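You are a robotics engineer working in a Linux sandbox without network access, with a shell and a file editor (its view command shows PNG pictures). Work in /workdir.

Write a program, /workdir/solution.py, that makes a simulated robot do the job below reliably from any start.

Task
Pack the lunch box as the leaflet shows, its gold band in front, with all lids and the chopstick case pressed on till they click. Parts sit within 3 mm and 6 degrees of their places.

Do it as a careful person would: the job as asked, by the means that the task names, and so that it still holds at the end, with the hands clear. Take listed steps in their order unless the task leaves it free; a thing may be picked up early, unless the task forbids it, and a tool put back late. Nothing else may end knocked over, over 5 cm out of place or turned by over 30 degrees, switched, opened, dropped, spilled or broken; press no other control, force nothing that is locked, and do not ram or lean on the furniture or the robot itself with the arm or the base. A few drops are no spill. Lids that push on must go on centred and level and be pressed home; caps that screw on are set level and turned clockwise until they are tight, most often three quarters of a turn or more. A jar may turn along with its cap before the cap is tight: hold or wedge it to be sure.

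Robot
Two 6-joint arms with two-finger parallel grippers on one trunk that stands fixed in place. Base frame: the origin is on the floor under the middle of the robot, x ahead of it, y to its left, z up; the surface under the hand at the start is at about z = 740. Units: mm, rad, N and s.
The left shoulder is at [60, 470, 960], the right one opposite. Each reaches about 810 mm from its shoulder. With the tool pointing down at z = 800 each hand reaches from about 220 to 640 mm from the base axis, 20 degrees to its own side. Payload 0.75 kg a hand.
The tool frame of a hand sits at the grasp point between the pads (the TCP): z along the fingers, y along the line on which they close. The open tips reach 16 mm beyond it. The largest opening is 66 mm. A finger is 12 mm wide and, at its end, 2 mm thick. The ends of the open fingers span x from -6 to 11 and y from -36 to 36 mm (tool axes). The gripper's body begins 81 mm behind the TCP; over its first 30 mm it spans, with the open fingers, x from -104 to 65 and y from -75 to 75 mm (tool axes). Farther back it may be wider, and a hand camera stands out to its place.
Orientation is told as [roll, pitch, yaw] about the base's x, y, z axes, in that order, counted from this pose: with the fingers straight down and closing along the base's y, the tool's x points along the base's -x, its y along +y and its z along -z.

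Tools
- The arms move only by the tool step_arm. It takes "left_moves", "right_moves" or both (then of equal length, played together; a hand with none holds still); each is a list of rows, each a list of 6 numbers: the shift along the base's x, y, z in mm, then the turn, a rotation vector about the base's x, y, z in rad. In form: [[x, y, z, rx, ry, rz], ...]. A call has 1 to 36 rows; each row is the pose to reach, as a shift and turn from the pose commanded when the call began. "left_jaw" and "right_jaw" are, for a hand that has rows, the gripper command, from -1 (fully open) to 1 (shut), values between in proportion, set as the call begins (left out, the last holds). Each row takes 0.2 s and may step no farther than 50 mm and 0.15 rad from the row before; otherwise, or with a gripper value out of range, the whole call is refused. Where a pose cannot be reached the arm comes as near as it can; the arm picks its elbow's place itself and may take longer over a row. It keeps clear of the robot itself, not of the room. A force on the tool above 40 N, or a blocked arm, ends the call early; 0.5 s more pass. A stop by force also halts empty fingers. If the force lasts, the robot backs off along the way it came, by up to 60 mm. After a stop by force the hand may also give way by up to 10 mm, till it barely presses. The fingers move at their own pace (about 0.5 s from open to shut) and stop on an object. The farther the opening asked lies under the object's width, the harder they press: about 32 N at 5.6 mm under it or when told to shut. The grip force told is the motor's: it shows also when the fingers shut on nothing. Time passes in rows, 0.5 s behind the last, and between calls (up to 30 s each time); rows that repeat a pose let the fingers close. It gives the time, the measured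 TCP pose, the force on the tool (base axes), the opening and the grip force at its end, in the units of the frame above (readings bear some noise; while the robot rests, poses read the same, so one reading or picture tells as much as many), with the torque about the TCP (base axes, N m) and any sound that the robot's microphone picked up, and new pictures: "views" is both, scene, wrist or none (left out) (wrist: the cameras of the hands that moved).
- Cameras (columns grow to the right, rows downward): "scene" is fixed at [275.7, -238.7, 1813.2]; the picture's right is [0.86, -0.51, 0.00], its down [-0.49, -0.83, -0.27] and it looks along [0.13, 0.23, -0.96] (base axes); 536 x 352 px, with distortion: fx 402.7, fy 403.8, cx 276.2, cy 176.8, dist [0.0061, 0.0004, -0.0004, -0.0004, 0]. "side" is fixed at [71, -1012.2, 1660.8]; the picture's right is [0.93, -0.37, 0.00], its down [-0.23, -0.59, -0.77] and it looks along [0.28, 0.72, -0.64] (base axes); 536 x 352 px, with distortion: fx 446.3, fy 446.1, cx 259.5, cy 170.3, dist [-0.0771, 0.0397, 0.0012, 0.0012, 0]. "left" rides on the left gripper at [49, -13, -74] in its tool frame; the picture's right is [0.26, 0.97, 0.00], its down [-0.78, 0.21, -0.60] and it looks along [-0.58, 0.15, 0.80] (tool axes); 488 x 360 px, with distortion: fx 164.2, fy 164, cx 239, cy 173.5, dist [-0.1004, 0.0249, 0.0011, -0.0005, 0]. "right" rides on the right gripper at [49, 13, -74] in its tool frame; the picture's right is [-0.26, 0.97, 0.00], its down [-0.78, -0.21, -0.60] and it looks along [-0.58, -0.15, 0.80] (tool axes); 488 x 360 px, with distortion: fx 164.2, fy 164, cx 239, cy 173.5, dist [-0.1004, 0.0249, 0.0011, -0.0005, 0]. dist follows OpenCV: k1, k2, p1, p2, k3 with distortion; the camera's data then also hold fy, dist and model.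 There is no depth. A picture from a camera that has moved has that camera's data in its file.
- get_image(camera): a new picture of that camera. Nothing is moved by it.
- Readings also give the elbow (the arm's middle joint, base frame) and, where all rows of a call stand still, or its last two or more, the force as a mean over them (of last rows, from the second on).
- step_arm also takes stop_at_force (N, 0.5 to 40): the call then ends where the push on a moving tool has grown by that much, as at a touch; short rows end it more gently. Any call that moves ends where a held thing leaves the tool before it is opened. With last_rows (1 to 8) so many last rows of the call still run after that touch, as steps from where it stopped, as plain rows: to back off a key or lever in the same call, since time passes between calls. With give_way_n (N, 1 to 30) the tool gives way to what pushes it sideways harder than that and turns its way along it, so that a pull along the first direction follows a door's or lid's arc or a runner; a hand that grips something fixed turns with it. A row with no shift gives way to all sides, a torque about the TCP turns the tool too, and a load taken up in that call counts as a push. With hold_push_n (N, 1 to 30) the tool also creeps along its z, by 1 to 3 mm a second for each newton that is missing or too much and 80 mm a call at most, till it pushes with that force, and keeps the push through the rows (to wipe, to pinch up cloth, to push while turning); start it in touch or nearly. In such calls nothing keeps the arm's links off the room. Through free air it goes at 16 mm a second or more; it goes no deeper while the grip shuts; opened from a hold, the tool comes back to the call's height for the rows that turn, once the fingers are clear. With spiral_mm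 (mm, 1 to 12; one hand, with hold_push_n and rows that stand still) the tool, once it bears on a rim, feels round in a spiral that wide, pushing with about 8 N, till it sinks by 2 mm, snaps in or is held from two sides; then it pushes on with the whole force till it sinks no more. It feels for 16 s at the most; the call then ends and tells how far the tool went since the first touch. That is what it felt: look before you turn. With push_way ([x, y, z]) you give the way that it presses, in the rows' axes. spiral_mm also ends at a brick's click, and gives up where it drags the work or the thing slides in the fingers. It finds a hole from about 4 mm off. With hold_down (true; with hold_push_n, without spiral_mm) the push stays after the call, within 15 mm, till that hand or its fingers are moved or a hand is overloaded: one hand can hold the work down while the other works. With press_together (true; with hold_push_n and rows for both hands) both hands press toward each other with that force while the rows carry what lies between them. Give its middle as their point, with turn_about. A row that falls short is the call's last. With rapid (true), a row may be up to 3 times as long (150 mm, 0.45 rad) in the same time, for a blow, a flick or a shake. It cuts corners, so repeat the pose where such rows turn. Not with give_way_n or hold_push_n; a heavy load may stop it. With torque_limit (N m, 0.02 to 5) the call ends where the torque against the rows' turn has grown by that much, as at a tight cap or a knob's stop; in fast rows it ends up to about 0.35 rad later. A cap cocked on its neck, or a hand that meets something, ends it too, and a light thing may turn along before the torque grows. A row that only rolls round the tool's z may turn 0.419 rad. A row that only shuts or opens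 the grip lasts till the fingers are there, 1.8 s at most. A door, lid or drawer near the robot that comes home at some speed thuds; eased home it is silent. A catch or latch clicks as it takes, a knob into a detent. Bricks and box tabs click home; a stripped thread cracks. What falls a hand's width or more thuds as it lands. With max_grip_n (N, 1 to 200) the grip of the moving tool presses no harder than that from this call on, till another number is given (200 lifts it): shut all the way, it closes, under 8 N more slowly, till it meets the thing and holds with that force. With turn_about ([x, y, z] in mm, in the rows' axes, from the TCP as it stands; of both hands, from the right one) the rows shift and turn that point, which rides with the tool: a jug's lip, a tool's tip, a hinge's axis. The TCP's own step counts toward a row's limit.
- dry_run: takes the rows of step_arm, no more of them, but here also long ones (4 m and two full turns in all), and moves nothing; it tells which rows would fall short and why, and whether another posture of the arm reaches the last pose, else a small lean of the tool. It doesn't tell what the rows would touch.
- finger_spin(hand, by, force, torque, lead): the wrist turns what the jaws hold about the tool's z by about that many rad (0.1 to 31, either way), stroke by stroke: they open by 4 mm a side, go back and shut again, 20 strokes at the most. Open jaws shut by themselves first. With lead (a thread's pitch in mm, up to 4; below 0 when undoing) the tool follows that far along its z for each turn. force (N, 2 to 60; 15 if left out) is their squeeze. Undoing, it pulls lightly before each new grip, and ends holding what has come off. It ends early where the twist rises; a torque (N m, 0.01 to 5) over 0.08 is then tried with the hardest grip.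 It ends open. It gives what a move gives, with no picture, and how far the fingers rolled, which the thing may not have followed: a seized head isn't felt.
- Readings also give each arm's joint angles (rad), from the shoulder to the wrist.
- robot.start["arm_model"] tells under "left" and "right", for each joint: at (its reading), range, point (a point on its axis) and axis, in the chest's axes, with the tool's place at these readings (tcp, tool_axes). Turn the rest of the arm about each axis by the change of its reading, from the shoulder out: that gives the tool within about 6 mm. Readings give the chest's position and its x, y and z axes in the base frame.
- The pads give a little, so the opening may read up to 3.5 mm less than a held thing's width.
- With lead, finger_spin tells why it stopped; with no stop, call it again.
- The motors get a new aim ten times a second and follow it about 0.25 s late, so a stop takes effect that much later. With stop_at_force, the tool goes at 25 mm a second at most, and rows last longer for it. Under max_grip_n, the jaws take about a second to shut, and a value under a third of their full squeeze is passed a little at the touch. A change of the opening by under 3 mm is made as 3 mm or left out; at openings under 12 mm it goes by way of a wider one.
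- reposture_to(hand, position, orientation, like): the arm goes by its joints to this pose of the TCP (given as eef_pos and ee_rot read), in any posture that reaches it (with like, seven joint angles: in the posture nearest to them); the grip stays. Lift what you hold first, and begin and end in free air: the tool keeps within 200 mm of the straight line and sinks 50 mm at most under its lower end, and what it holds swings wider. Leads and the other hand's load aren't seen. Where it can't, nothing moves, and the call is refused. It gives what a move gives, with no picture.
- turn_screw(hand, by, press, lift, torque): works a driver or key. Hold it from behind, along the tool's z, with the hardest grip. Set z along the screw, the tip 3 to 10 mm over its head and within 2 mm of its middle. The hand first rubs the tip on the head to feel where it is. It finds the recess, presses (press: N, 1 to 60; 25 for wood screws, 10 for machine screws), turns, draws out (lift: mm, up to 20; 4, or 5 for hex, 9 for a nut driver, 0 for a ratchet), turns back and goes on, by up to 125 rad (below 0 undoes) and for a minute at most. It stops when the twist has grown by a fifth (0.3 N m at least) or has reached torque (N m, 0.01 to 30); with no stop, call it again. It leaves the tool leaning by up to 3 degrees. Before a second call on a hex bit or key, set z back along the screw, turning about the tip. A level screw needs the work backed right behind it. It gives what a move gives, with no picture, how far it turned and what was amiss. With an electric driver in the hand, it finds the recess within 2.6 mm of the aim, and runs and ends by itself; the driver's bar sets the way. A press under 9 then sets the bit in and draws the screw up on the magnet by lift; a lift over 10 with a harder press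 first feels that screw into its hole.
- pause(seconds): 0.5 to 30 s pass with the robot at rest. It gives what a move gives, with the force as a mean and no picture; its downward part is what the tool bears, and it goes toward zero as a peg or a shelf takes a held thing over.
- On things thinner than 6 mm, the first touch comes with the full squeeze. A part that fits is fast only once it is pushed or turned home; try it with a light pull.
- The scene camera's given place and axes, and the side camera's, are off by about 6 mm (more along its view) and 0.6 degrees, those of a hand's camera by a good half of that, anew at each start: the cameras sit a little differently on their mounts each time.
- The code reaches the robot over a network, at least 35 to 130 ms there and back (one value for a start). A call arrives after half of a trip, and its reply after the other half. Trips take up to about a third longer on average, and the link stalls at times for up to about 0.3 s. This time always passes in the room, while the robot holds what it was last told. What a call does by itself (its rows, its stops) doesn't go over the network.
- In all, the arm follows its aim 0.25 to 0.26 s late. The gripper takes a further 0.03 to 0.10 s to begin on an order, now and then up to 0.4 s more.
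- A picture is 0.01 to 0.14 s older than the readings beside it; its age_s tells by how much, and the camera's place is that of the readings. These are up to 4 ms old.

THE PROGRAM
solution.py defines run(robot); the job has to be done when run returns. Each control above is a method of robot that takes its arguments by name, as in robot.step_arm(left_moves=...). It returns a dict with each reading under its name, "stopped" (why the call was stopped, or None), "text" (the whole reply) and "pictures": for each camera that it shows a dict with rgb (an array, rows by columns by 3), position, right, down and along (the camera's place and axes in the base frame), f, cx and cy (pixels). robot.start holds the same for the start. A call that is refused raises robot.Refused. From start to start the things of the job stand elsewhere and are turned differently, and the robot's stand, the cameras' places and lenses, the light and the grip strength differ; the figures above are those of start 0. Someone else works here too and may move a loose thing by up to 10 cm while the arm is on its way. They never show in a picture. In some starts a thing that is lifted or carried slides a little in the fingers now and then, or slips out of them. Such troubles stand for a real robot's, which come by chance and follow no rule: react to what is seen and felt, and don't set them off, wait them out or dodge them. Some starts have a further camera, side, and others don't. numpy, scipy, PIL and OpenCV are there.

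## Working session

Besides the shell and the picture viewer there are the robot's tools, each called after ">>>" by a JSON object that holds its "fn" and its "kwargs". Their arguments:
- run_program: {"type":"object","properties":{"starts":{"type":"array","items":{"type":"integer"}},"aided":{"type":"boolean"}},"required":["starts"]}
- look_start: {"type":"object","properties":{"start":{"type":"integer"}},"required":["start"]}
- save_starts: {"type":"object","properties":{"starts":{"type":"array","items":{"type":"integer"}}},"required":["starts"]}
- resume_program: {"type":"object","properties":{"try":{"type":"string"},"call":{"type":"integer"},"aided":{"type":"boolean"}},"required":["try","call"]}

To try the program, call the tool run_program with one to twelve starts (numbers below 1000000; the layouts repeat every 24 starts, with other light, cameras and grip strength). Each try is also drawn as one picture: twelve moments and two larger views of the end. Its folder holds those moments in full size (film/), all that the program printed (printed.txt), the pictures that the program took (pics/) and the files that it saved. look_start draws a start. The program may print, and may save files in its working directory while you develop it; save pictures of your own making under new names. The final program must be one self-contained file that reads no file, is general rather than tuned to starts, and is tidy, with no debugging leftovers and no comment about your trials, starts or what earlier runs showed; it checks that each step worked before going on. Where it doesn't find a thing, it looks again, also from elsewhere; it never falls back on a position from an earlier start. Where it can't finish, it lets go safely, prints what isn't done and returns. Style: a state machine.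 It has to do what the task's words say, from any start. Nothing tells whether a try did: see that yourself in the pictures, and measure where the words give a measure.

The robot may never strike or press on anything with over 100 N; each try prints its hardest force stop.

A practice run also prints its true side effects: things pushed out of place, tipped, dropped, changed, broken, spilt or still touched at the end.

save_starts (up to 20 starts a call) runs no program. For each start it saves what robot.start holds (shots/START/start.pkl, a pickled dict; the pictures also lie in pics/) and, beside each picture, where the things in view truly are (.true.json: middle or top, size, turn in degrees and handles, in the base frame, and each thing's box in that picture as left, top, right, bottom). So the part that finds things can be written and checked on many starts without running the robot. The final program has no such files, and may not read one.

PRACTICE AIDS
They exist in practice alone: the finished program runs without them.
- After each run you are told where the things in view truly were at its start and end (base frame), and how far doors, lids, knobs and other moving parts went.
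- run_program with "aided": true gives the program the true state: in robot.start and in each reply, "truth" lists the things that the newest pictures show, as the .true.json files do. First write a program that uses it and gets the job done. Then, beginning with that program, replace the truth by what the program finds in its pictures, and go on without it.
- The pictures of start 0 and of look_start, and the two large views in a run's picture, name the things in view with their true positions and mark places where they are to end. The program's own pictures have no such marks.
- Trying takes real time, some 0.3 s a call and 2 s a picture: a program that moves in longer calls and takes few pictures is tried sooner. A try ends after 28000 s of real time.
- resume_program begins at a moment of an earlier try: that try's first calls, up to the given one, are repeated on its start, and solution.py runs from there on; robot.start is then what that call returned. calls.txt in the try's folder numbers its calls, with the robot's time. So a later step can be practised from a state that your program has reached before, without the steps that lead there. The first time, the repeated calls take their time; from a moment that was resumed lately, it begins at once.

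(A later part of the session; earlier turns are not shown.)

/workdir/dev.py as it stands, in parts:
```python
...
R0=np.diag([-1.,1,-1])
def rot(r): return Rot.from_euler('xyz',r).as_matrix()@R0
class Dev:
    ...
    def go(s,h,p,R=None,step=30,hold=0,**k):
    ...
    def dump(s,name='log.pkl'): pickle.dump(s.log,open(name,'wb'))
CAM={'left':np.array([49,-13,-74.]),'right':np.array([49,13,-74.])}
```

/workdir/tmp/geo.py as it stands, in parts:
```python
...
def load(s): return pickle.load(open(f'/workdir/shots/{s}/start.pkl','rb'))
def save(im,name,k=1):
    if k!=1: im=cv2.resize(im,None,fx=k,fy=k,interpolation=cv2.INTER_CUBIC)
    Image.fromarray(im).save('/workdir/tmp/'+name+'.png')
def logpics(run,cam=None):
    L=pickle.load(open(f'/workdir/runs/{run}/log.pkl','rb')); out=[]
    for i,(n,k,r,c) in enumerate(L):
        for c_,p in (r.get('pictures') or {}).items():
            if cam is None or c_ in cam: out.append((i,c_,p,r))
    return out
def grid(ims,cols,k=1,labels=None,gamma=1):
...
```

View /workdir/tmp/a.png

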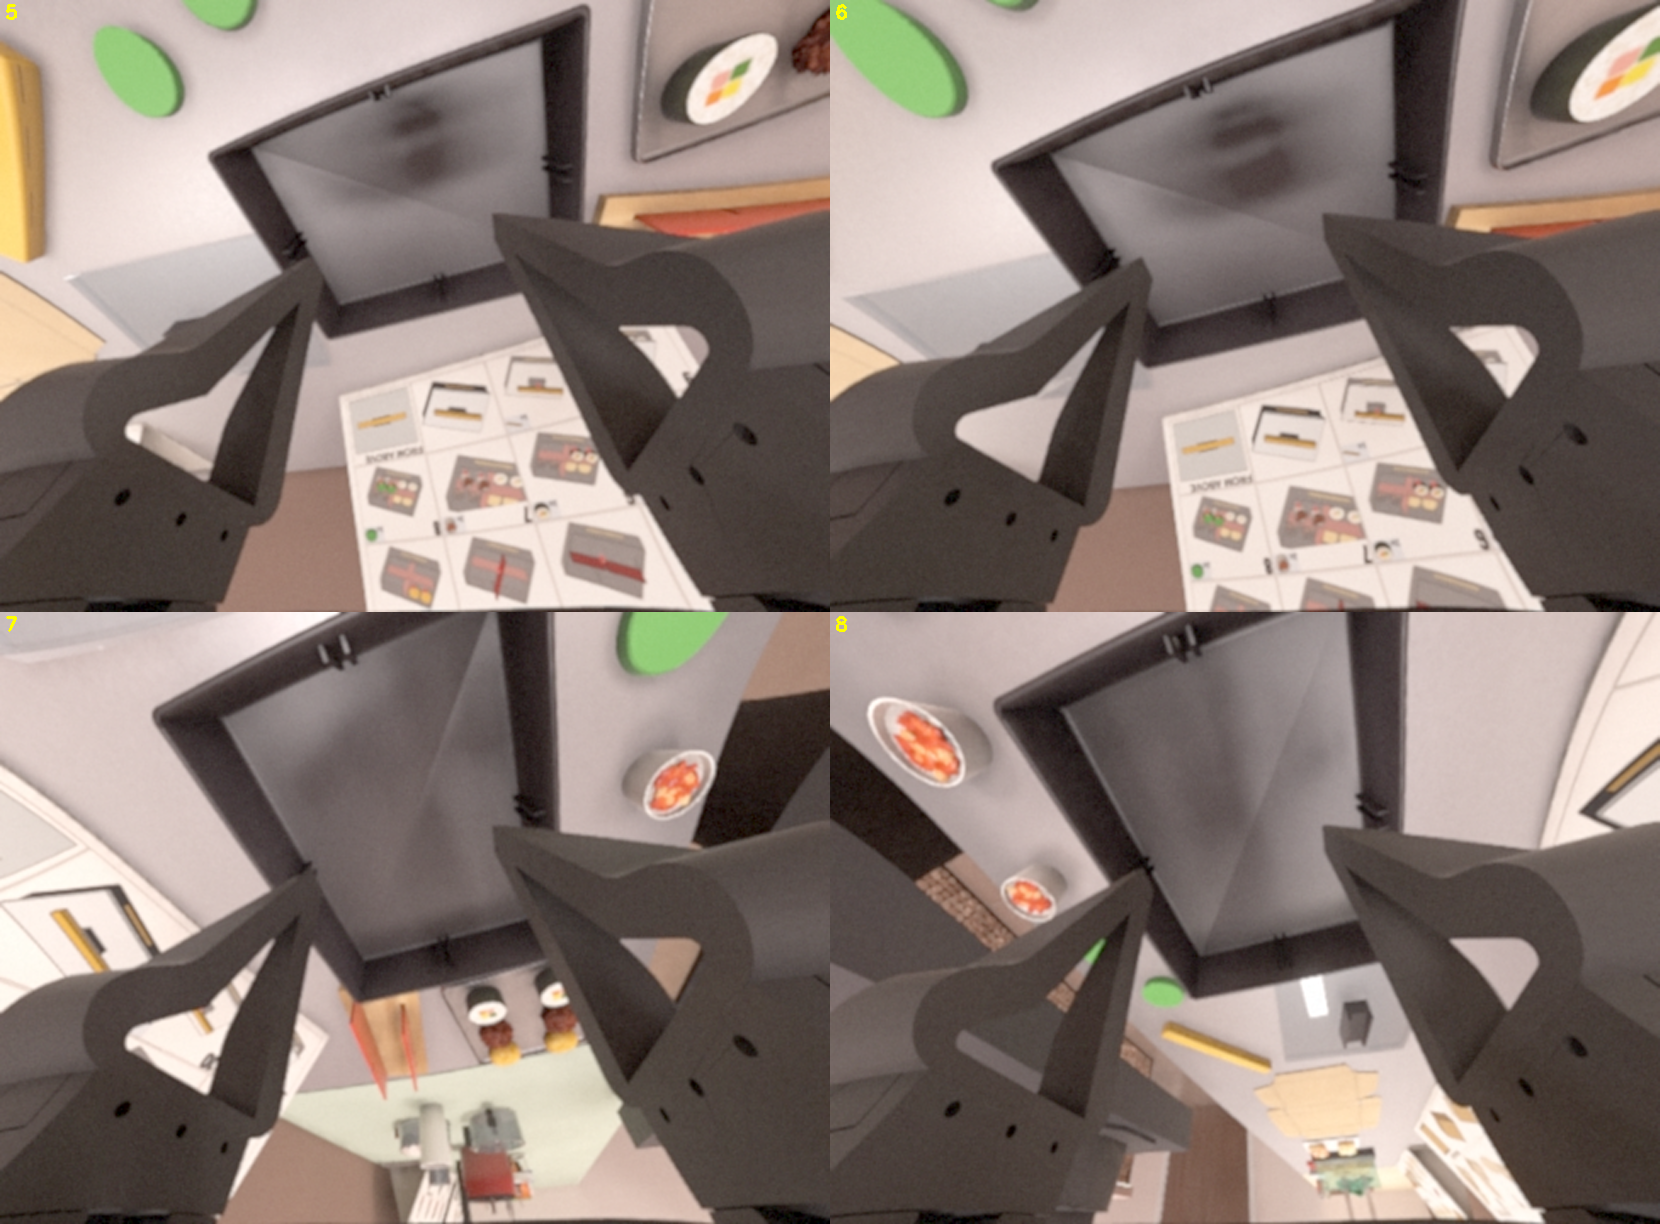

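View /workdir/tmp/b.png

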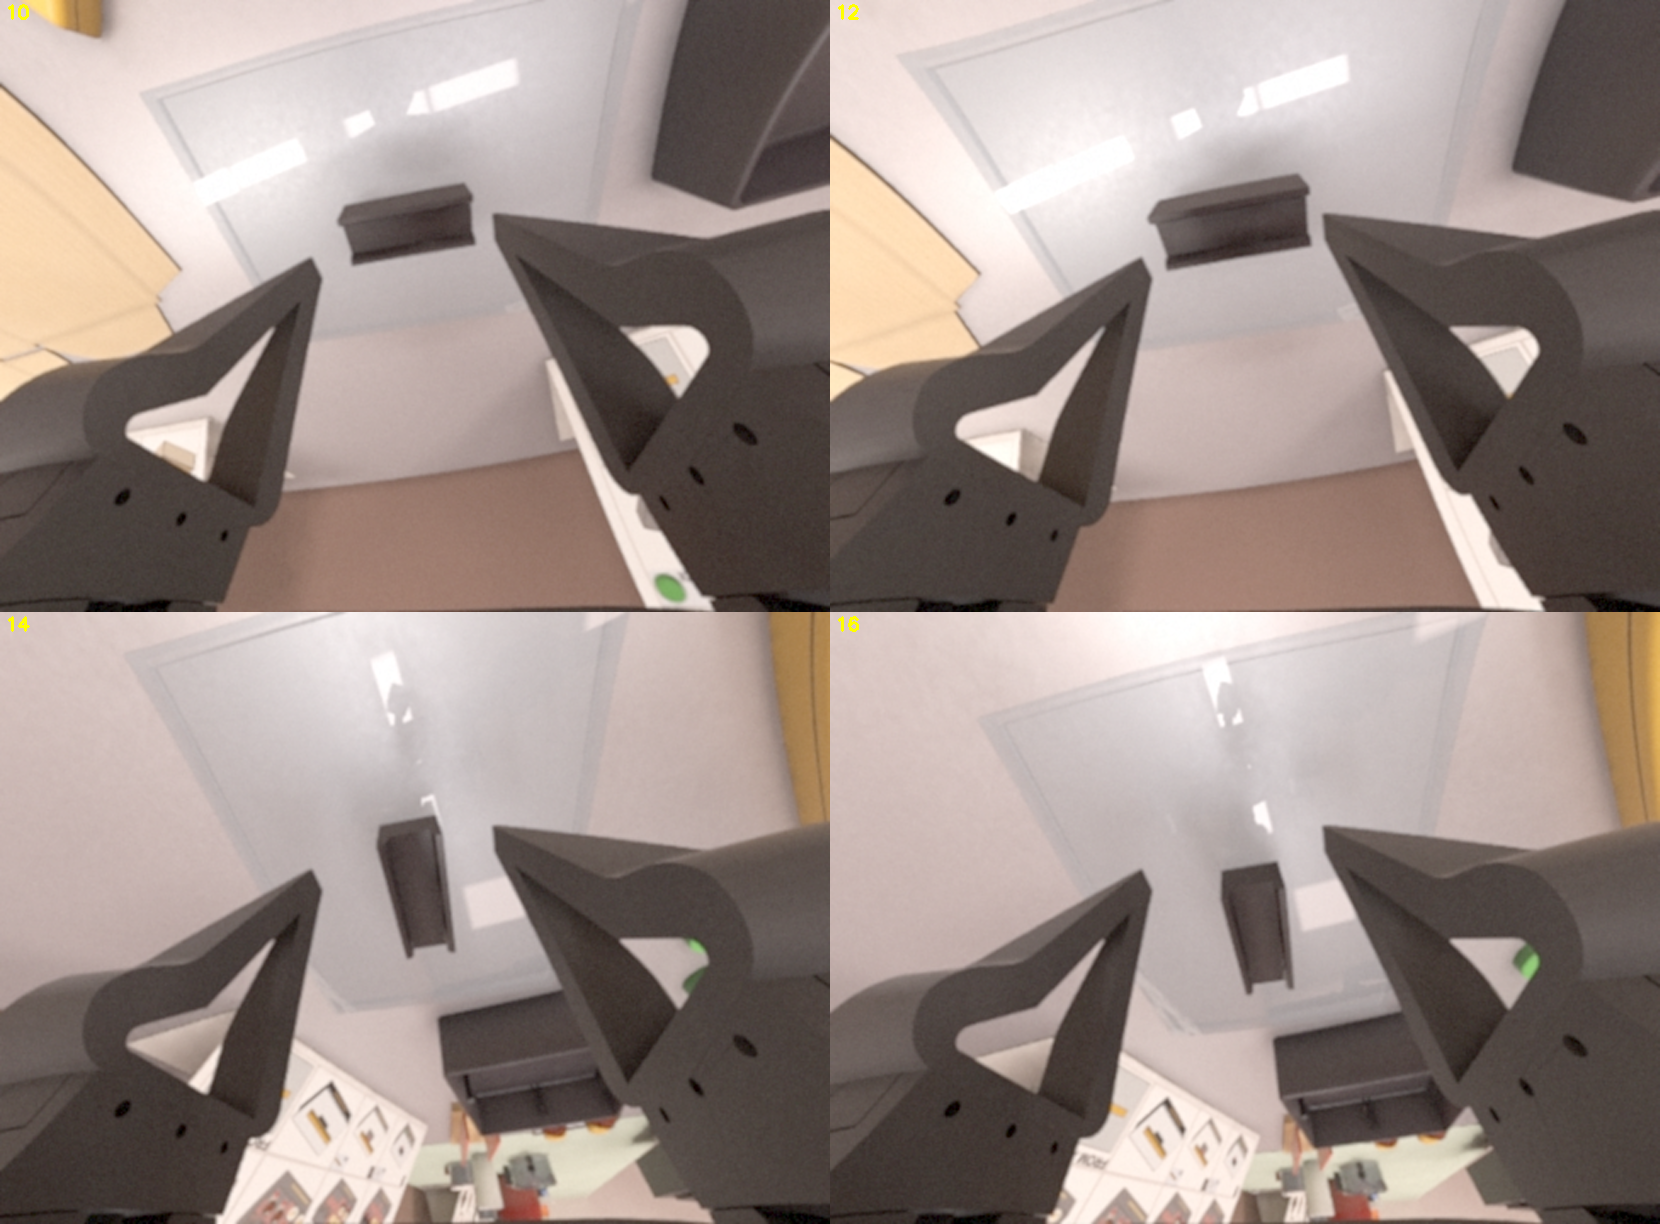

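View /workdir/tmp/c.png

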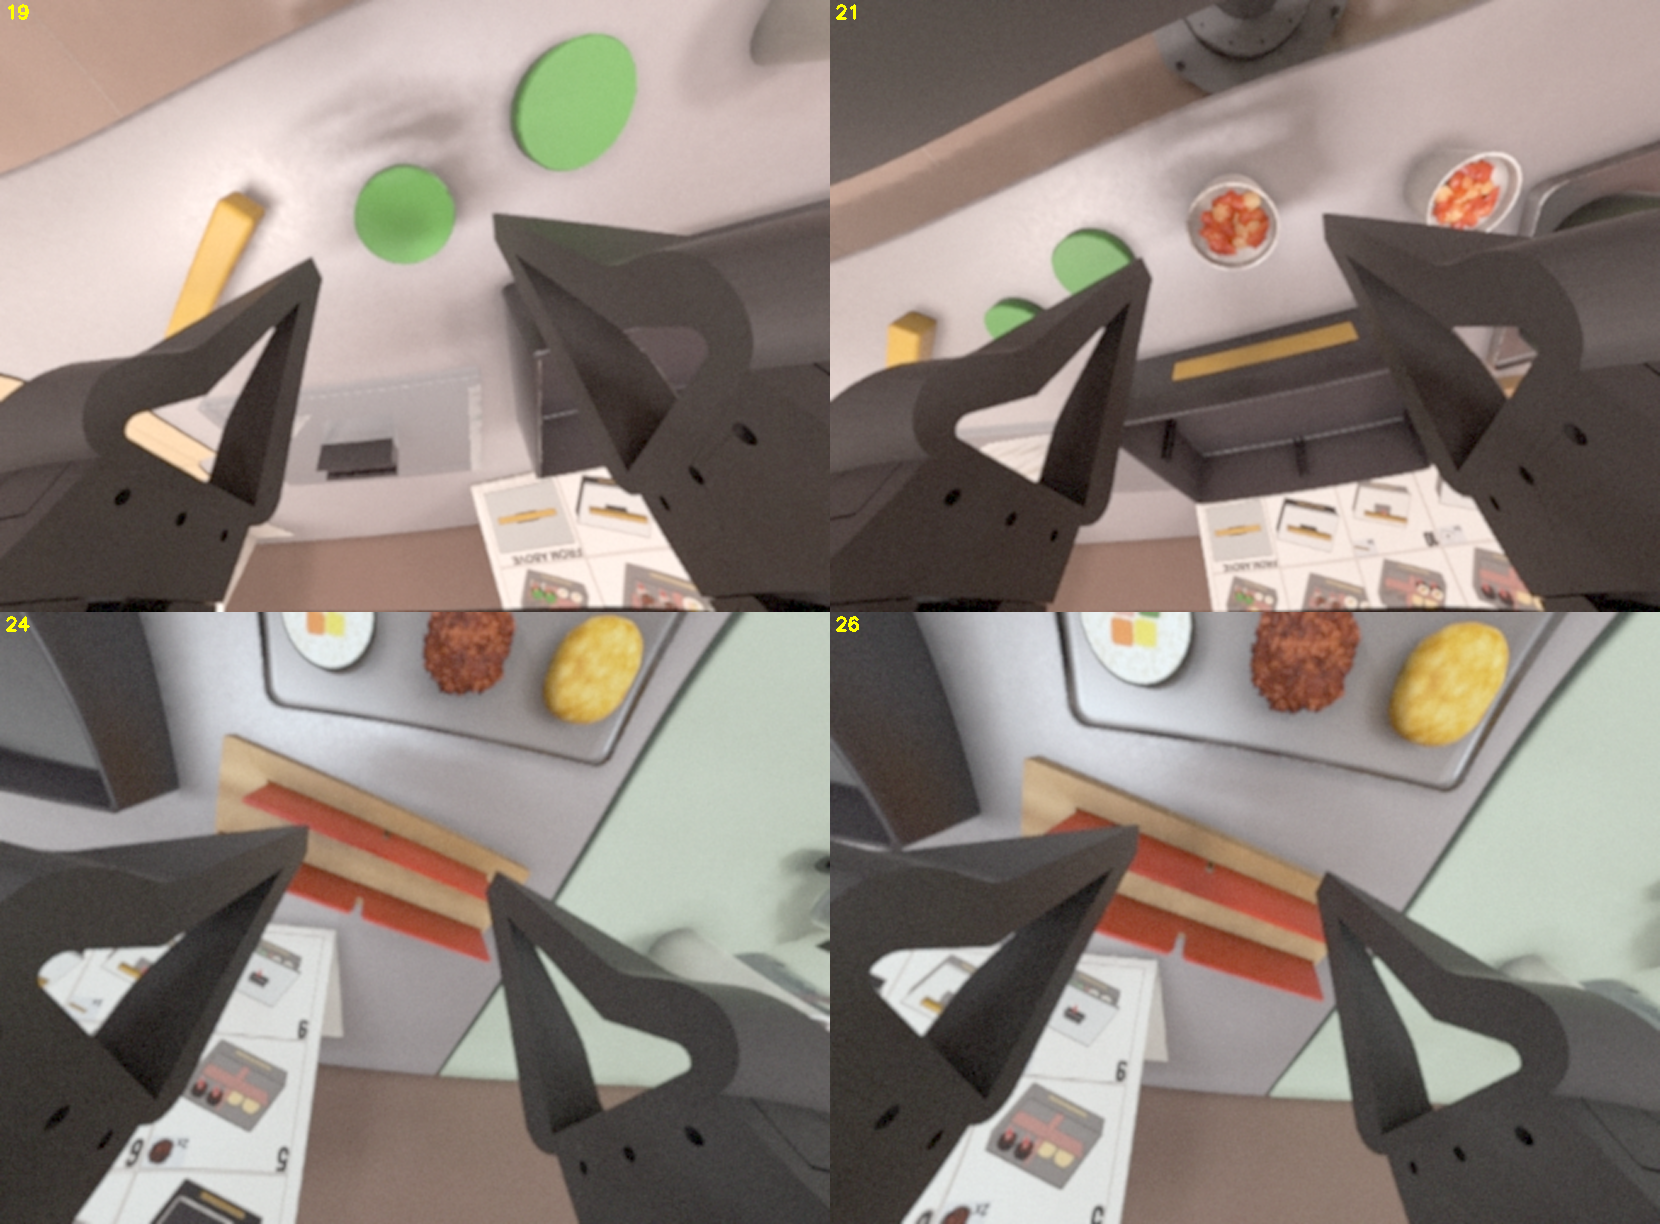

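View /workdir/tmp/d.png

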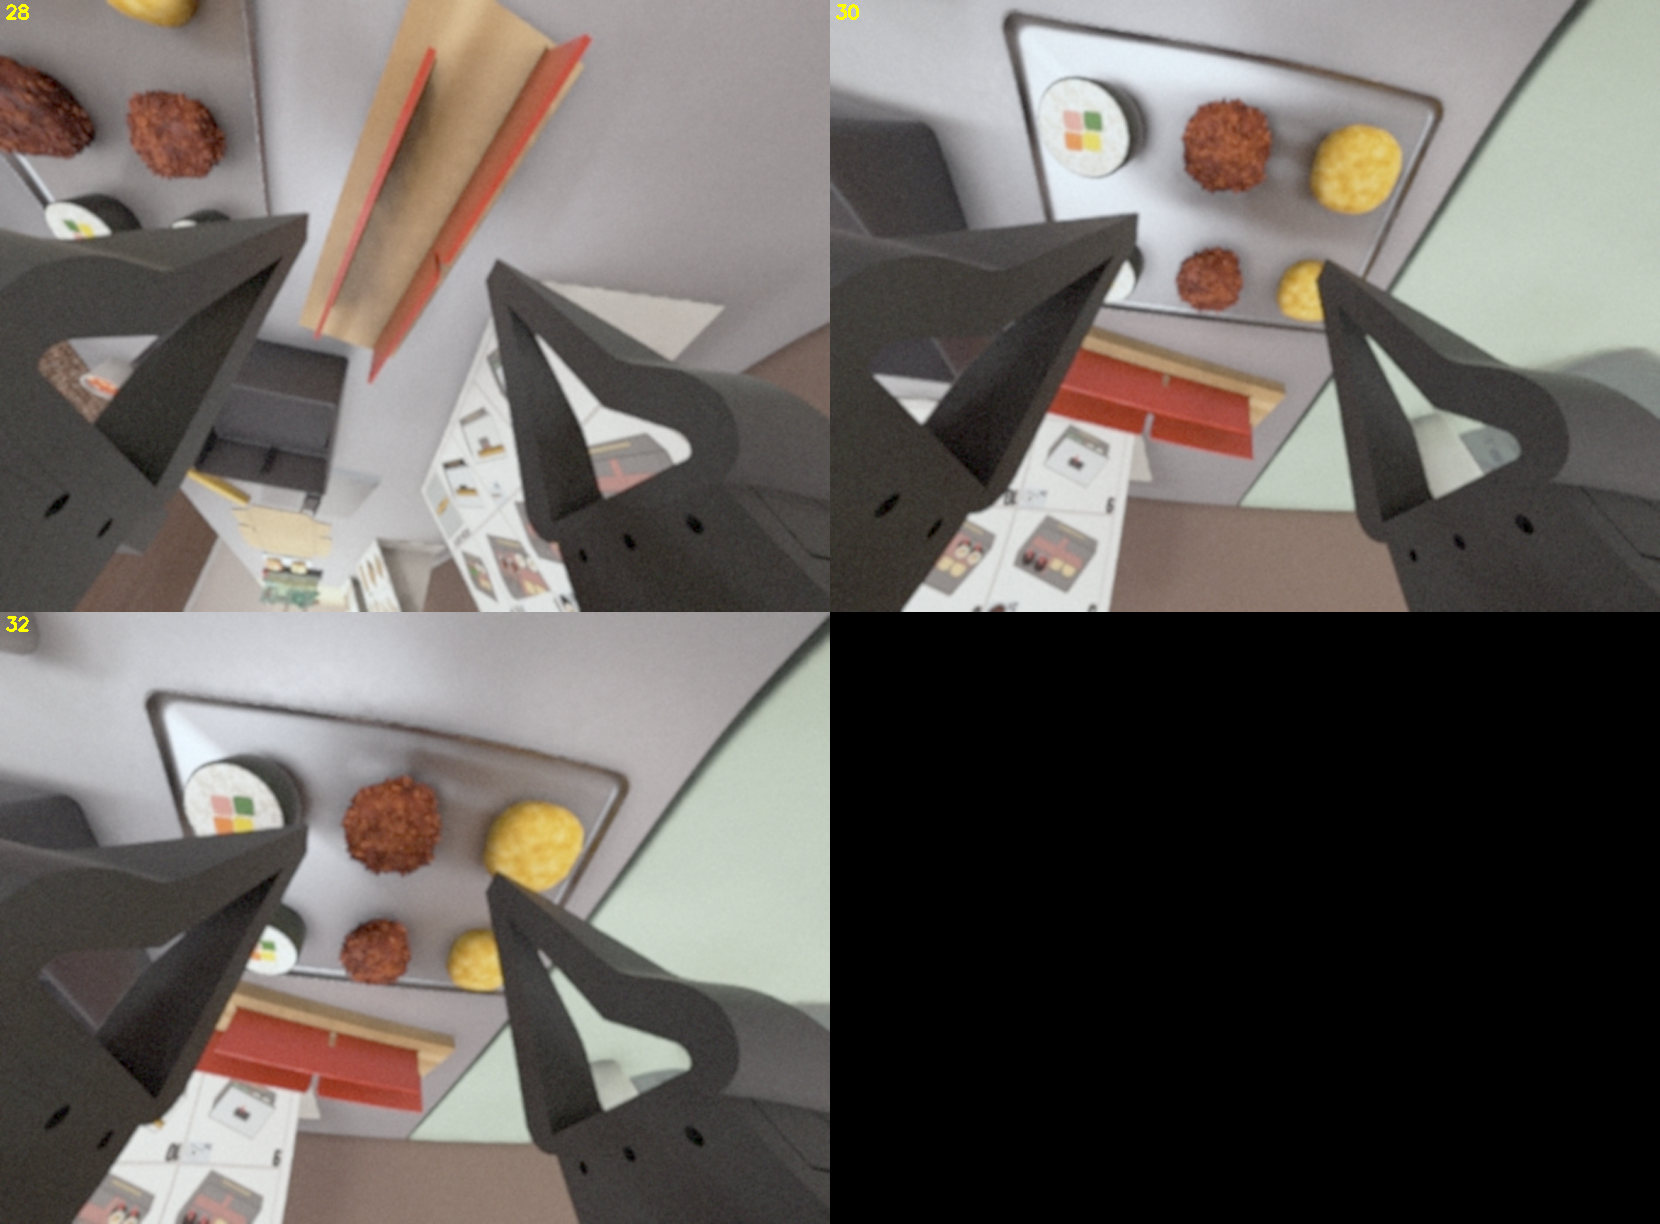

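```bash
cd /workdir; cat > solution.py <<'E'
import sys; sys.path.insert(0,'/workdir')
from dev import *
def run(robot):
    d=Dev(robot)
    BL=np.array([605,118,745.]);BR=np.array([649,-296,745.])
    eu=(BR-BL)/np.linalg.norm(BR-BL); nx=np.array([-eu[1],eu[0],0]); ev=nx*.49+np.array([0,0,.872]); n=np.cross(ev,eu)
    if n[0]<0:n=-n
    yaw=np.arctan2(nx[1],nx[0])
    d.go('left',[300,380,1050],rot([0,0,0]))
    def look(h,u,v,pitch,clear):
        R=Rot.from_euler('z',yaw).as_matrix()@Rot.from_euler('y',-np.radians(pitch)).as_matrix()@R0
        a=np.radians(6 if pitch>75 else 15)
        vd=R@np.array([-np.sin(a),0,np.cos(a)])
        P=BL+u*eu+v*ev
        depth=(R@(np.array([11,0,16.])-CAM[h]))@n+clear
        c=P-vd*depth/(vd@n)
        return c-R@CAM[h],R
    h='right'
    p,R=look(h,260,140,60,150); d.go(h,p,R,views='wrist')
    for (u,v) in ((360,222),(260,222),(160,222),(60,222),(60,138),(160,138),(260,138),(360,138)):
        if u==60 and v==222: p,R=look(h,u,v,88,40); d.go(h,p,R)
        for du,dv,cl in ((0,0,24),(6,4,16),(-5,-3,16)):
            p,R=look(h,u+du,v+dv,88,cl); d.go(h,p,R,views='wrist')
    p,R=look(h,360,138,60,60); d.go(h,p,R)
    for u in (360,260,160,60):
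        p,R=look(h,u,55,55,25); d.go(h,p,R,views='wrist')
    p,R=look(h,260,140,60,150); d.go(h,p,R,views='wrist')
    d.dump()
E
```

```text
(no output)
```

>>> {"fn": "run_program", "kwargs": {"starts": [10,34,58]}}

```text
start 10: the program ran to its end; ended at 39 s after 33 calls; force stops 0; side effects: none; picture: runs/005_start10/film.png
truly, at the start (base frame, mm): lunch box middle [423.0, -122.0, 767.0], turned -90.0 degrees; long divider middle [552.0, 129.0, 767.0], turned -102.0 degrees; short divider middle [505.0, 139.0, 767.0], turned -102.0 degrees; small croquette middle [309.0, 222.0, 757.0], turned -86.0 degrees; small croquette middle [389.0, 228.0, 757.0], turned -86.0 degrees; chicken bite middle [315.0, 153.0, 760.0], turned -86.0 degrees; chicken bite middle [395.0, 159.0, 760.0], turned -86.0 degrees; rice roll slice middle [320.0, 86.0, 755.0], turned -86.0 degrees; rice roll slice middle [400.0, 92.0, 755.0], turned -86.0 degrees; kimchi cup middle [267.0, -6.0, 754.0], turned -3.0 degrees; kimchi cup middle [249.0, -112.0, 754.0], turned -117.0 degrees; cup lid middle [255.0, -197.0, 745.0], turned -112.0 degrees; cup lid middle [279.0, -276.0, 745.0], turned -109.0 degrees; lunch box lid middle [481.0, -387.0, 757.0], turned -97.0 degrees; chopstick case middle [298.0, -422.0, 749.0], turned -58.0 degrees; steel food tray middle [355.0, 157.0, 745.0], turned -86.0 degrees
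truly, at the end (base frame, mm): lunch box middle [423.0, -122.0, 767.0], turned -90.0 degrees; long divider middle [552.0, 129.0, 767.0], turned -102.0 degrees; short divider middle [505.0, 139.0, 767.0], turned -102.0 degrees; small croquette middle [309.0, 222.0, 757.0], turned -86.0 degrees; small croquette middle [389.0, 228.0, 757.0], turned -86.0 degrees; chicken bite middle [315.0, 153.0, 760.0], turned -86.0 degrees; chicken bite middle [395.0, 159.0, 760.0], turned -86.0 degrees; rice roll slice middle [320.0, 86.0, 755.0], turned -86.0 degrees; rice roll slice middle [400.0, 92.0, 755.0], turned -86.0 degrees; kimchi cup middle [267.0, -6.0, 754.0], turned -3.0 degrees; kimchi cup middle [249.0, -112.0, 754.0], turned -117.0 degrees; cup lid middle [255.0, -197.0, 745.0], turned -112.0 degrees; cup lid middle [279.0, -276.0, 745.0], turned -109.0 degrees; lunch box lid middle [481.0, -387.0, 757.0], turned -97.0 degrees; chopstick case middle [298.0, -422.0, 749.0], turned -58.0 degrees; leaflet middle [729.0, -86.0, 873.0], turned -83.0 degrees
-5.1, -5.2, 2.9] w 65.9 0.1 None
14 right t 17.1 cmd [705.5  49.2 981.9] err [  2.5 -95.  -12.8] [-0.69  0.65  1.05] F [-8.1, -6.2, 2.1] w 65.9 0.2 None
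15 right t 17.9 cmd [700.9  59.8 975.8] err [   5.7 -103.6   -8. ] [-0.39  0.56  1.16] F [2.4, 2.6, 0.3] w 65.9 0.1 None
16 right t 19.1 cmd [652.5  49.6 904.5] err [   3.2 -104.3  -25.7] [-1.49  1.81  1.58] F [13.5, 12.2, -8.9] w 65.9 0.2 None
17 right t 19.9 cmd [664.6  44.9 908.7] err [   0.7 -104.4  -22.2] [-1.51  1.48  1.58] F [-2.3, -2.4, -4.0] w 65.9 0.0 None
18 right t 20.7 cmd [660.   55.5 902.6] err [   3.2 -103.2   -4.8] [-0.59  0.56  1.62] F [-10.3, -10.2, 4.9] w 65.9 0.1 None
19 right t 22.1 cmd [663.1 -49.8 904.5] err [   3.6 -103.7  -21.8] [-1.06  1.8   1.34] F [11.6, 7.7, -7.8] w 65.9 0.1 None
20 right t 22.9 cmd [675.1 -54.6 908.7] err [   1.  -104.1  -19.3] [-0.89  1.67  1.34] F [-1.8, -1.4, -3.3] w 65.9 0.1 None
21 right t 23.7 cmd [670.6 -44.  902.6] err [   1.8 -104.    -7. ] [-0.5   0.89  1.73] F [-6.8, -4.1, 2.9] w 65.9 0.0 None
22 right t 25.0 cmd [ 673.6 -149.2  904.5] err [   3.  -104.   -17.9] [-0.71  1.78  1.16] F [10.7, 5.0, -7.2] w 65.9 0.2 None
23 right t 25.8 cmd [ 685.7 -154.   908.7] err [  -0.3 -103.1  -15.3] [-0.81  1.46  1.34] F [-2.5, -1.1, -2.6] w 65.9 0.1 None
24 right t 26.6 cmd [ 681.1 -143.4  902.6] err [   1.6 -103.8   -5.9] [-0.34  0.98  1.61] F [-7.2, -2.5, 1.1] w 65.9 0.1 None
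25 right t 28.0 cmd [ 684.2 -248.7  904.5] err [   3.3 -103.1  -16.4] [-1.45  1.52  1.12] F [9.5, 3.0, -6.5] w 65.9 0.0 None
26 right t 28.8 cmd [ 696.3 -253.4  908.7] err [ -0.4 -99.3 -13.9] [-1.28  1.59  1.17] F [-3.3, 0.3, -3.2] w 65.9 0.0 None
27 right t 29.6 cmd [ 691.7 -242.9  902.6] err [   3.8 -104.1   -3.4] [-1.15  0.44  1.52] F [0.5, -0.3, 0.4] w 65.9 0.0 None
28 right t 31.2 cmd [ 650.6 -252.3  911. ] err [   0.5 -100.3  -16.5] [0.36 1.55 1.64] F [4.5, 1.2, -6.3] w 65.9 0.1 None
29 right t 32.4 cmd [ 647.4 -252.6  831.7] err [  -1.2 -101.3   -1. ] [0.63 0.59 1.5 ] F [-6.9, -1.1, 4.5] w 65.9 0.1 None
30 right t 33.8 cmd [ 636.8 -153.2  831.7] err [  -1.2 -102.5   -0.8] [0.44 0.56 1.51] F [-6.9, -3.4, 3.2] w 65.9 0.0 None
31 right t 35.2 cmd [626.3 -53.7 831.7] err [  -1.  -103.5   -1.6] [0.3  0.32 1.39] F [-6.6, -5.3, 4.9] w 65.9 0.0 None
32 right t 36.5 cmd [615.7  45.7 831.7] err [   1.  -104.2   -2.5] [0.2  0.31 1.37] F [-10.2, -9.5, 3.6] w 65.9 0.0 None
33 right t 39.0 cmd [ 551.8 -162.2  936.7] err [   3.8 -102.4   -7.2] [0.26 0.85 0.89] F [7.7, 4.7, -4.6] w 65.9 0.1 None

start 34: the program ran to its end; ended at 41 s after 33 calls; force stops 0; side effects: none; picture: runs/005_start34/film.png
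truly, at the start (base frame, mm): lunch box middle [423.0, -122.0, 767.0], turned -90.0 degrees; long divider middle [552.0, 129.0, 767.0], turned -102.0 degrees; short divider middle [505.0, 139.0, 767.0], turned -102.0 degrees; small croquette middle [309.0, 222.0, 757.0], turned -86.0 degrees; small croquette middle [389.0, 228.0, 757.0], turned -86.0 degrees; chicken bite middle [315.0, 153.0, 760.0], turned -86.0 degrees; chicken bite middle [395.0, 159.0, 760.0], turned -86.0 degrees; rice roll slice middle [320.0, 86.0, 755.0], turned -86.0 degrees; rice roll slice middle [400.0, 92.0, 755.0], turned -86.0 degrees; kimchi cup middle [267.0, -6.0, 754.0], turned -3.0 degrees; kimchi cup middle [249.0, -112.0, 754.0], turned -117.0 degrees; cup lid middle [255.0, -197.0, 745.0], turned -112.0 degrees; cup lid middle [279.0, -276.0, 745.0], turned -109.0 degrees; lunch box lid middle [481.0, -387.0, 757.0], turned -97.0 degrees; chopstick case middle [298.0, -422.0, 749.0], turned -58.0 degrees; steel food tray middle [355.0, 157.0, 745.0], turned -86.0 degrees
truly, at the end (base frame, mm): lunch box middle [423.0, -122.0, 767.0], turned -90.0 degrees; long divider middle [552.0, 129.0, 767.0], turned -102.0 degrees; short divider middle [505.0, 139.0, 767.0], turned -102.0 degrees; small croquette middle [309.0, 222.0, 757.0], turned -86.0 degrees; small croquette middle [389.0, 228.0, 757.0], turned -86.0 degrees; chicken bite middle [315.0, 153.0, 760.0], turned -86.0 degrees; chicken bite middle [395.0, 159.0, 760.0], turned -86.0 degrees; rice roll slice middle [320.0, 86.0, 755.0], turned -86.0 degrees; rice roll slice middle [400.0, 92.0, 755.0], turned -86.0 degrees; kimchi cup middle [267.0, -6.0, 754.0], turned -3.0 degrees; kimchi cup middle [249.0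, -112.0, 754.0], turned -117.0 degrees; cup lid middle [255.0, -197.0, 745.0], turned -112.0 degrees; cup lid middle [279.0, -276.0, 745.0], turned -109.0 degrees; lunch box lid middle [481.0, -387.0, 757.0], turned -97.0 degrees; chopstick case middle [298.0, -422.0, 749.0], turned -58.0 degrees; leaflet middle [729.0, -86.0, 873.0], turned -83.0 degrees
w 65.9 0.1 None
14 right t 17.8 cmd [705.5  49.2 981.9] err [  1.6 -93.1 -15.6] [-1.13  0.78  1.23] F [-3.1, -2.0, 1.1] w 65.9 0.0 None
15 right t 18.7 cmd [700.9  59.8 975.8] err [   4.6 -101.9   -9.2] [-1.04  0.76  1.34] F [-1.3, -2.8, 2.5] w 65.9 0.0 None
16 right t 19.9 cmd [652.5  49.6 904.5] err [   1.5 -103.2  -26.4] [-1.58  1.77  1.52] F [13.1, 12.5, -8.6] w 65.9 0.0 None
17 right t 20.8 cmd [664.6  44.9 908.7] err [   0.2 -104.   -21.6] [-1.68  1.39  1.47] F [-2.8, -2.4, -2.0] w 65.9 0.0 None
18 right t 21.6 cmd [660.   55.5 902.6] err [   2.7 -103.    -4.9] [-0.82  0.54  1.62] F [-11.0, -9.4, 4.4] w 65.9 0.0 None
19 right t 23.1 cmd [663.1 -49.8 904.5] err [   2.4 -102.8  -21.6] [-1.19  1.75  1.34] F [11.6, 7.2, -8.2] w 65.9 0.2 None
20 right t 23.9 cmd [675.1 -54.6 908.7] err [  -0.2 -103.8  -20.8] [-1.12  1.78  1.34] F [-1.7, -0.8, -3.7] w 65.9 0.1 None
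21 right t 24.8 cmd [670.6 -44.  902.6] err [   1.3 -103.    -7.3] [-0.77  0.93  1.68] F [-6.1, -4.0, 2.2] w 65.9 0.0 None
22 right t 26.2 cmd [ 673.6 -149.2  904.5] err [   2.6 -103.7  -18.8] [-0.89  1.85  1.22] F [11.0, 4.7, -7.8] w 65.9 0.1 None
23 right t 27.1 cmd [ 685.7 -154.   908.7] err [   0.2 -103.1  -14.2] [-0.88  1.56  1.34] F [-3.2, -1.5, -1.9] w 65.9 0.1 None
24 right t 27.9 cmd [ 681.1 -143.4  902.6] err [   1.6 -103.2   -5.3] [-0.46  1.02  1.56] F [-7.8, -3.7, 4.3] w 65.9 0.1 None
25 right t 29.3 cmd [ 684.2 -248.7  904.5] err [   3.4 -103.4  -16.3] [-1.5   1.75  1.29] F [10.3, 2.3, -8.0] w 65.9 0.1 None
26 right t 30.2 cmd [ 696.3 -253.4  908.7] err [-1.000e-01 -1.003e+02 -1.180e+01] [-1.77  1.27  1.35] F [-3.2, -1.2, -1.5] w 65.9 0.1 None
27 right t 31.0 cmd [ 691.7 -242.9  902.6] err [   3.2 -102.4   -3.1] [-0.77  0.62  1.39] F [0.7, 0.7, 0.9] w 65.9 0.1 None
28 right t 32.6 cmd [ 650.6 -252.3  911. ] err [ -0.2 -99.6 -16.9] [0.07 1.69 1.65] F [3.4, 1.6, -6.0] w 65.9 0.1 None
29 right t 34.2 cmd [ 647.4 -252.6  831.7] err [  -0.6 -101.1    0.4] [0.93 0.61 1.52] F [-7.4, -2.1, 3.0] w 65.9 0.0 None
30 right t 35.6 cmd [ 636.8 -153.2  831.7] err [  -1.4 -102.8   -1.4] [0.63 0.64 1.85] F [-7.0, -3.7, 3.9] w 65.9 0.1 None
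31 right t 37.1 cmd [626.3 -53.7 831.7] err [  -0.4 -103.    -1. ] [0.51 0.46 1.72] F [-7.8, -5.7, 4.1] w 65.9 0.1 None
32 right t 38.5 cmd [615.7  45.7 831.7] err [   1.2 -103.6   -2.5] [0.28 0.43 1.51] F [-9.0, -10.1, 3.2] w 65.9 0.1 None
33 right t 40.9 cmd [ 551.8 -162.2  936.7] err [   4.1 -101.2   -7.9] [-0.14  1.21  1.04] F [7.2, 5.1, -4.4] w 65.9 0.0 None

start 58: the program ran to its end; ended at 41 s after 33 calls; force stops 0; side effects: none; picture: runs/005_start58/film.png
truly, at the start (base frame, mm): lunch box middle [423.0, -122.0, 767.0], turned -90.0 degrees; long divider middle [552.0, 129.0, 767.0], turned -102.0 degrees; short divider middle [505.0, 139.0, 767.0], turned -102.0 degrees; small croquette middle [309.0, 222.0, 757.0], turned -86.0 degrees; small croquette middle [389.0, 228.0, 757.0], turned -86.0 degrees; chicken bite middle [315.0, 153.0, 760.0], turned -86.0 degrees; chicken bite middle [395.0, 159.0, 760.0], turned -86.0 degrees; rice roll slice middle [320.0, 86.0, 755.0], turned -86.0 degrees; rice roll slice middle [400.0, 92.0, 755.0], turned -86.0 degrees; kimchi cup middle [267.0, -6.0, 754.0], turned -3.0 degrees; kimchi cup middle [249.0, -112.0, 754.0], turned -117.0 degrees; cup lid middle [255.0, -197.0, 745.0], turned -112.0 degrees; cup lid middle [279.0, -276.0, 745.0], turned -109.0 degrees; lunch box lid middle [481.0, -387.0, 757.0], turned -97.0 degrees; chopstick case middle [298.0, -422.0, 749.0], turned -58.0 degrees; steel food tray middle [355.0, 157.0, 745.0], turned -86.0 degrees
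truly, at the end (base frame, mm): lunch box middle [423.0, -122.0, 767.0], turned -90.0 degrees; long divider middle [552.0, 129.0, 767.0], turned -102.0 degrees; short divider middle [505.0, 139.0, 767.0], turned -102.0 degrees; small croquette middle [309.0, 222.0, 757.0], turned -86.0 degrees; small croquette middle [389.0, 228.0, 757.0], turned -86.0 degrees; chicken bite middle [315.0, 153.0, 760.0], turned -86.0 degrees; chicken bite middle [395.0, 159.0, 760.0], turned -86.0 degrees; rice roll slice middle [320.0, 86.0, 755.0], turned -86.0 degrees; rice roll slice middle [400.0, 92.0, 755.0], turned -86.0 degrees; kimchi cup middle [267.0, -6.0, 754.0], turned -3.0 degrees; kimchi cup middle [249.0, -112.0, 754.0], turned -117.0 degrees; cup lid middle [255.0, -197.0, 745.0], turned -112.0 degrees; cup lid middle [279.0, -276.0, 745.0], turned -109.0 degrees; lunch box lid middle [481.0, -387.0, 757.0], turned -97.0 degrees; chopstick case middle [298.0, -422.0, 749.0], turned -58.0 degrees; leaflet middle [729.0, -86.0, 873.0], turned -83.0 degrees
0.51  0.59  0.93] F [5.0, 3.8, -2.5] w 66.1 0.0 None
14 right t 17.6 cmd [705.5  49.2 981.9] err [ -1.4 -89.6 -16.9] [-0.54  0.7   1.39] F [-0.3, 1.1, 0.2] w 66.1 0.0 None
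15 right t 18.5 cmd [700.9  59.8 975.8] err [  1.9 -99.2 -11.6] [-0.46  0.6   1.27] F [4.0, 3.0, 0.4] w 66.1 0.0 None
16 right t 19.7 cmd [652.5  49.6 904.5] err [  -0.8 -101.1  -27.5] [-1.56  1.91  1.46] F [12.8, 12.5, -8.7] w 66.1 0.1 None
17 right t 20.6 cmd [664.6  44.9 908.7] err [  -2.5 -101.2  -20.3] [-1.41  1.34  1.4 ] F [-4.6, -4.5, -0.8] w 66.1 0.1 None
18 right t 21.4 cmd [660.   55.5 902.6] err [  -0.9 -101.7   -7.1] [-0.64  0.67  1.62] F [-10.3, -10.0, 4.5] w 66.1 0.1 None
19 right t 22.9 cmd [663.1 -49.8 904.5] err [  -1.  -103.3  -23.5] [-1.15  1.89  1.34] F [10.3, 7.1, -8.3] w 66.1 0.0 None
20 right t 23.8 cmd [675.1 -54.6 908.7] err [  -3.8 -102.7  -21.4] [-1.03  1.81  1.34] F [-2.6, -1.2, -3.3] w 66.1 0.1 None
21 right t 24.7 cmd [670.6 -44.  902.6] err [ -2.4 -99.9  -6.1] [-0.6   0.86  1.73] F [-8.5, -5.9, 4.1] w 66.1 0.1 None
22 right t 26.1 cmd [ 673.6 -149.2  904.5] err [  -1.5 -101.2  -19.7] [-0.83  1.99  1.22] F [9.5, 4.6, -7.8] w 66.1 0.1 None
23 right t 27.0 cmd [ 685.7 -154.   908.7] err [  -5.4 -100.7  -17.7] [-0.83  1.75  1.39] F [-3.0, -1.4, -3.2] w 66.1 0.2 None
24 right t 27.9 cmd [ 681.1 -143.4  902.6] err [  -3.7 -100.6   -8.1] [-0.41  1.15  1.62] F [-4.8, -2.9, 2.0] w 66.1 0.0 None
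25 right t 29.3 cmd [ 684.2 -248.7  904.5] err [ -1.4 -99.4 -20.6] [-1.19  1.87  1.34] F [10.7, 2.7, -7.8] w 66.1 0.1 None
26 right t 30.2 cmd [ 696.3 -253.4  908.7] err [ -5.5 -97.9 -17.3] [-1.6   1.5   1.46] F [-3.1, 0.2, -3.1] w 66.1 0.1 None
27 right t 31.1 cmd [ 691.7 -242.9  902.6] err [ -2.  -98.1  -9.1] [-0.51  1.12  1.45] F [1.5, 2.0, -0.4] w 66.1 0.1 None
28 right t 32.7 cmd [ 650.6 -252.3  911. ] err [ -4.6 -98.5 -18.1] [0.05 1.63 1.43] F [5.2, 0.3, -6.0] w 66.1 0.1 None
29 right t 34.0 cmd [ 647.4 -252.6  831.7] err [  -5.3 -100.    -3.3] [0.54 0.86 1.35] F [-6.9, -0.7, 3.7] w 66.1 0.1 None
30 right t 35.5 cmd [ 636.8 -153.2  831.7] err [ -5.3 -99.7  -5.2] [0.52 0.69 1.48] F [-6.8, -3.0, 4.3] w 66.1 0.1 None
31 right t 37.0 cmd [626.3 -53.7 831.7] err [  -4.6 -102.2   -2.9] [0.18 0.42 1.54] F [-6.9, -5.9, 3.8] w 66.1 0.1 None
32 right t 38.5 cmd [615.7  45.7 831.7] err [  -3.8 -101.8   -4.3] [0.03 0.29 1.53] F [-9.7, -9.0, 3.8] w 66.1 0.1 None
33 right t 41.2 cmd [ 551.8 -162.2  936.7] err [ -1.2 -99.1 -11.4] [-0.06  0.99  1.31] F [6.9, 4.2, -5.8] w 66.1 0.1 None
```

```bash
cd /workdir/tmp; head -14 ../runs/005_start10/printed.txt; python3 -c "
from geo import *
L=pickle.load(open('../runs/005_start10/log.pkl','rb'))
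for i in (10,13): print({k:v for k,v in L[i][2].items() if k not in ('text','pictures') and not k.startswith('left')})
ims=[];lab=[]
for s in (10,34,58):
  P=[p for p in logpics(f'005_start{s}',('right',)) if p[0] in (4,18,24)]
  ims+=[p[2]['rgb'][::-1,::-1] for p in P]; lab+=[(s,p[0]) for p in P]
save(grid(ims,3,1.1,lab),'a')
"
```

```text
1 left t 2.8 cmd [ 300  380 1050] err [0.4 0.  5. ] [-0.23  0.29  0.06] F [7.3, -3.0, 4.4] w 65.9 0.0 None
2 right t 5.2 cmd [ 551.8 -162.2  936.7] err [-1.1 -0.4  3.1] [ 0.77 -0.32  0.27] F [0.2, 1.3, 1.8] w 65.9 0.1 None
3 right t 7.2 cmd [ 725.1 -244.3  977.7] err [-2.5 -2.9 -6.8] [-0.45  0.96  0.64] F [-9.5, -4.7, 3.5] w 65.9 0.0 None
4 right t 8.0 cmd [ 737.2 -249.1  981.9] err [-2.9 -0.8 -5.1] [-0.    0.28  0.81] F [-10.7, -3.3, 1.7] w 65.9 0.2 None
5 right t 8.7 cmd [ 732.6 -238.5  975.8] err [-1.4 -1.7 -6.5] [-0.25  0.59  0.7 ] F [-10.6, -4.5, 2.4] w 65.9 0.2 None
6 right t 10.1 cmd [ 714.6 -144.9  977.7] err [-2.3  2.1 -5.9] [-0.55  0.28  1.05] F [-9.5, -6.9, 3.4] w 65.9 0.0 None
7 right t 10.9 cmd [ 726.6 -149.6  981.9] err [-1.6 -0.4 -5.7] [-0.38  0.09  0.64] F [-11.4, -7.9, 2.8] w 65.9 0.1 None
8 right t 11.7 cmd [ 722.1 -139.1  975.8] err [-1.1 -0.3 -6.1] [-0.39  0.44  0.93] F [-12.0, -7.5, 3.6] w 65.9 0.1 None
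9 right t 13.1 cmd [704.  -45.5 977.7] err [-1.4  2.2 -8.3] [-0.87  0.14  1.17] F [-10.7, -8.6, 4.1] w 65.9 0.1 None
10 right t 13.9 cmd [716.1 -50.2 981.9] err [-6.4  1.2 -9. ] [-0.55  0.16  0.65] F [-9.4, -7.0, 4.6] w 65.9 0.2 None
11 right t 14.7 cmd [711.5 -39.6 975.8] err [-3.  -7.9 -7.6] [-0.5   0.41  0.7 ] F [3.7, 3.7, 0.0] w 65.9 0.1 None
12 right t 15.5 cmd [674.4  52.  976.4] err [ 30.4 -94.1  -9.8] [-0.72  0.64  1.16] F [-6.0, -5.8, 2.0] w 65.9 0.1 None
13 right t 16.3 cmd [693.4  54.  977.7] err [ 11.3 -96.1 -11.1] [-0.7   0.65  1.16] F [-5.1, -5.2, 2.9] w 65.9 0.1 None
14 right t 17.1 cmd [705.5  49.2 981.9] err [  2.5 -95.  -12.8] [-0.69  0.65  1.05] F [-8.1, -6.2, 2.1] w 65.9 0.2 None
{'stopped': None, 'time_s': 13.9, 'right_eef_pos': [709.7, -49.0, 972.9], 'right_ee_rot': [-0.235, -1.531, 0.352], 'right_force': [-9.4, -7.0, 4.6], 'right_wrist_torque': [-0.05, -0.06, -0.19], 'right_gripper_width': 65.9, 'right_grip_force': 0.2, 'right_joint angles': [0.723, 1.232, 0.0, 0.415, -1.613, 0.607, 1.639], 'right_elbow': [287.0, -269.9, 1004.0], 'right hand out of reach, approached as far as the arm can': 'row 1 (row 1: joint 2 at its end (1 is at the shoulder); short by 6.0 mm and 0.0 rad)', "right joints allow a turn about the tool's z of": [1.396, -4.712], 'chest position': [0.0, 0.0, 959.8], 'chest axes': [[1.0, 0.0, 0.0], [0.0, 1.0, 0.0], [0.0, 0.0, 1.0]]}
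{'stopped': None, 'time_s': 16.3, 'right_eef_pos': [704.7, -42.1, 966.6], 'right_ee_rot': [-0.223, -1.522, 0.349], 'right_force': [-5.1, -5.2, 2.9], 'right_wrist_torque': [0.01, -0.06, 0.13], 'right_gripper_width': 65.9, 'right_grip_force': 0.1, 'right_joint angles': [0.733, 1.234, 0.0, 0.428, -1.618, 0.607, 1.649], 'right_elbow': [285.1, -266.8, 1002.9], 'right hand out of reach, approached as far as the arm can': 'row 1 (row 1: joint 2 at its end (1 is at the shoulder); short by 18.0 mm and 0.0 rad)', "right joints allow a turn about the tool's z of": [1.396, -4.712], 'chest position': [0.0, 0.0, 959.8], 'chest axes': [[1.0, 0.0, 0.0], [0.0, 1.0, 0.0], [0.0, 0.0, 1.0]]}
```

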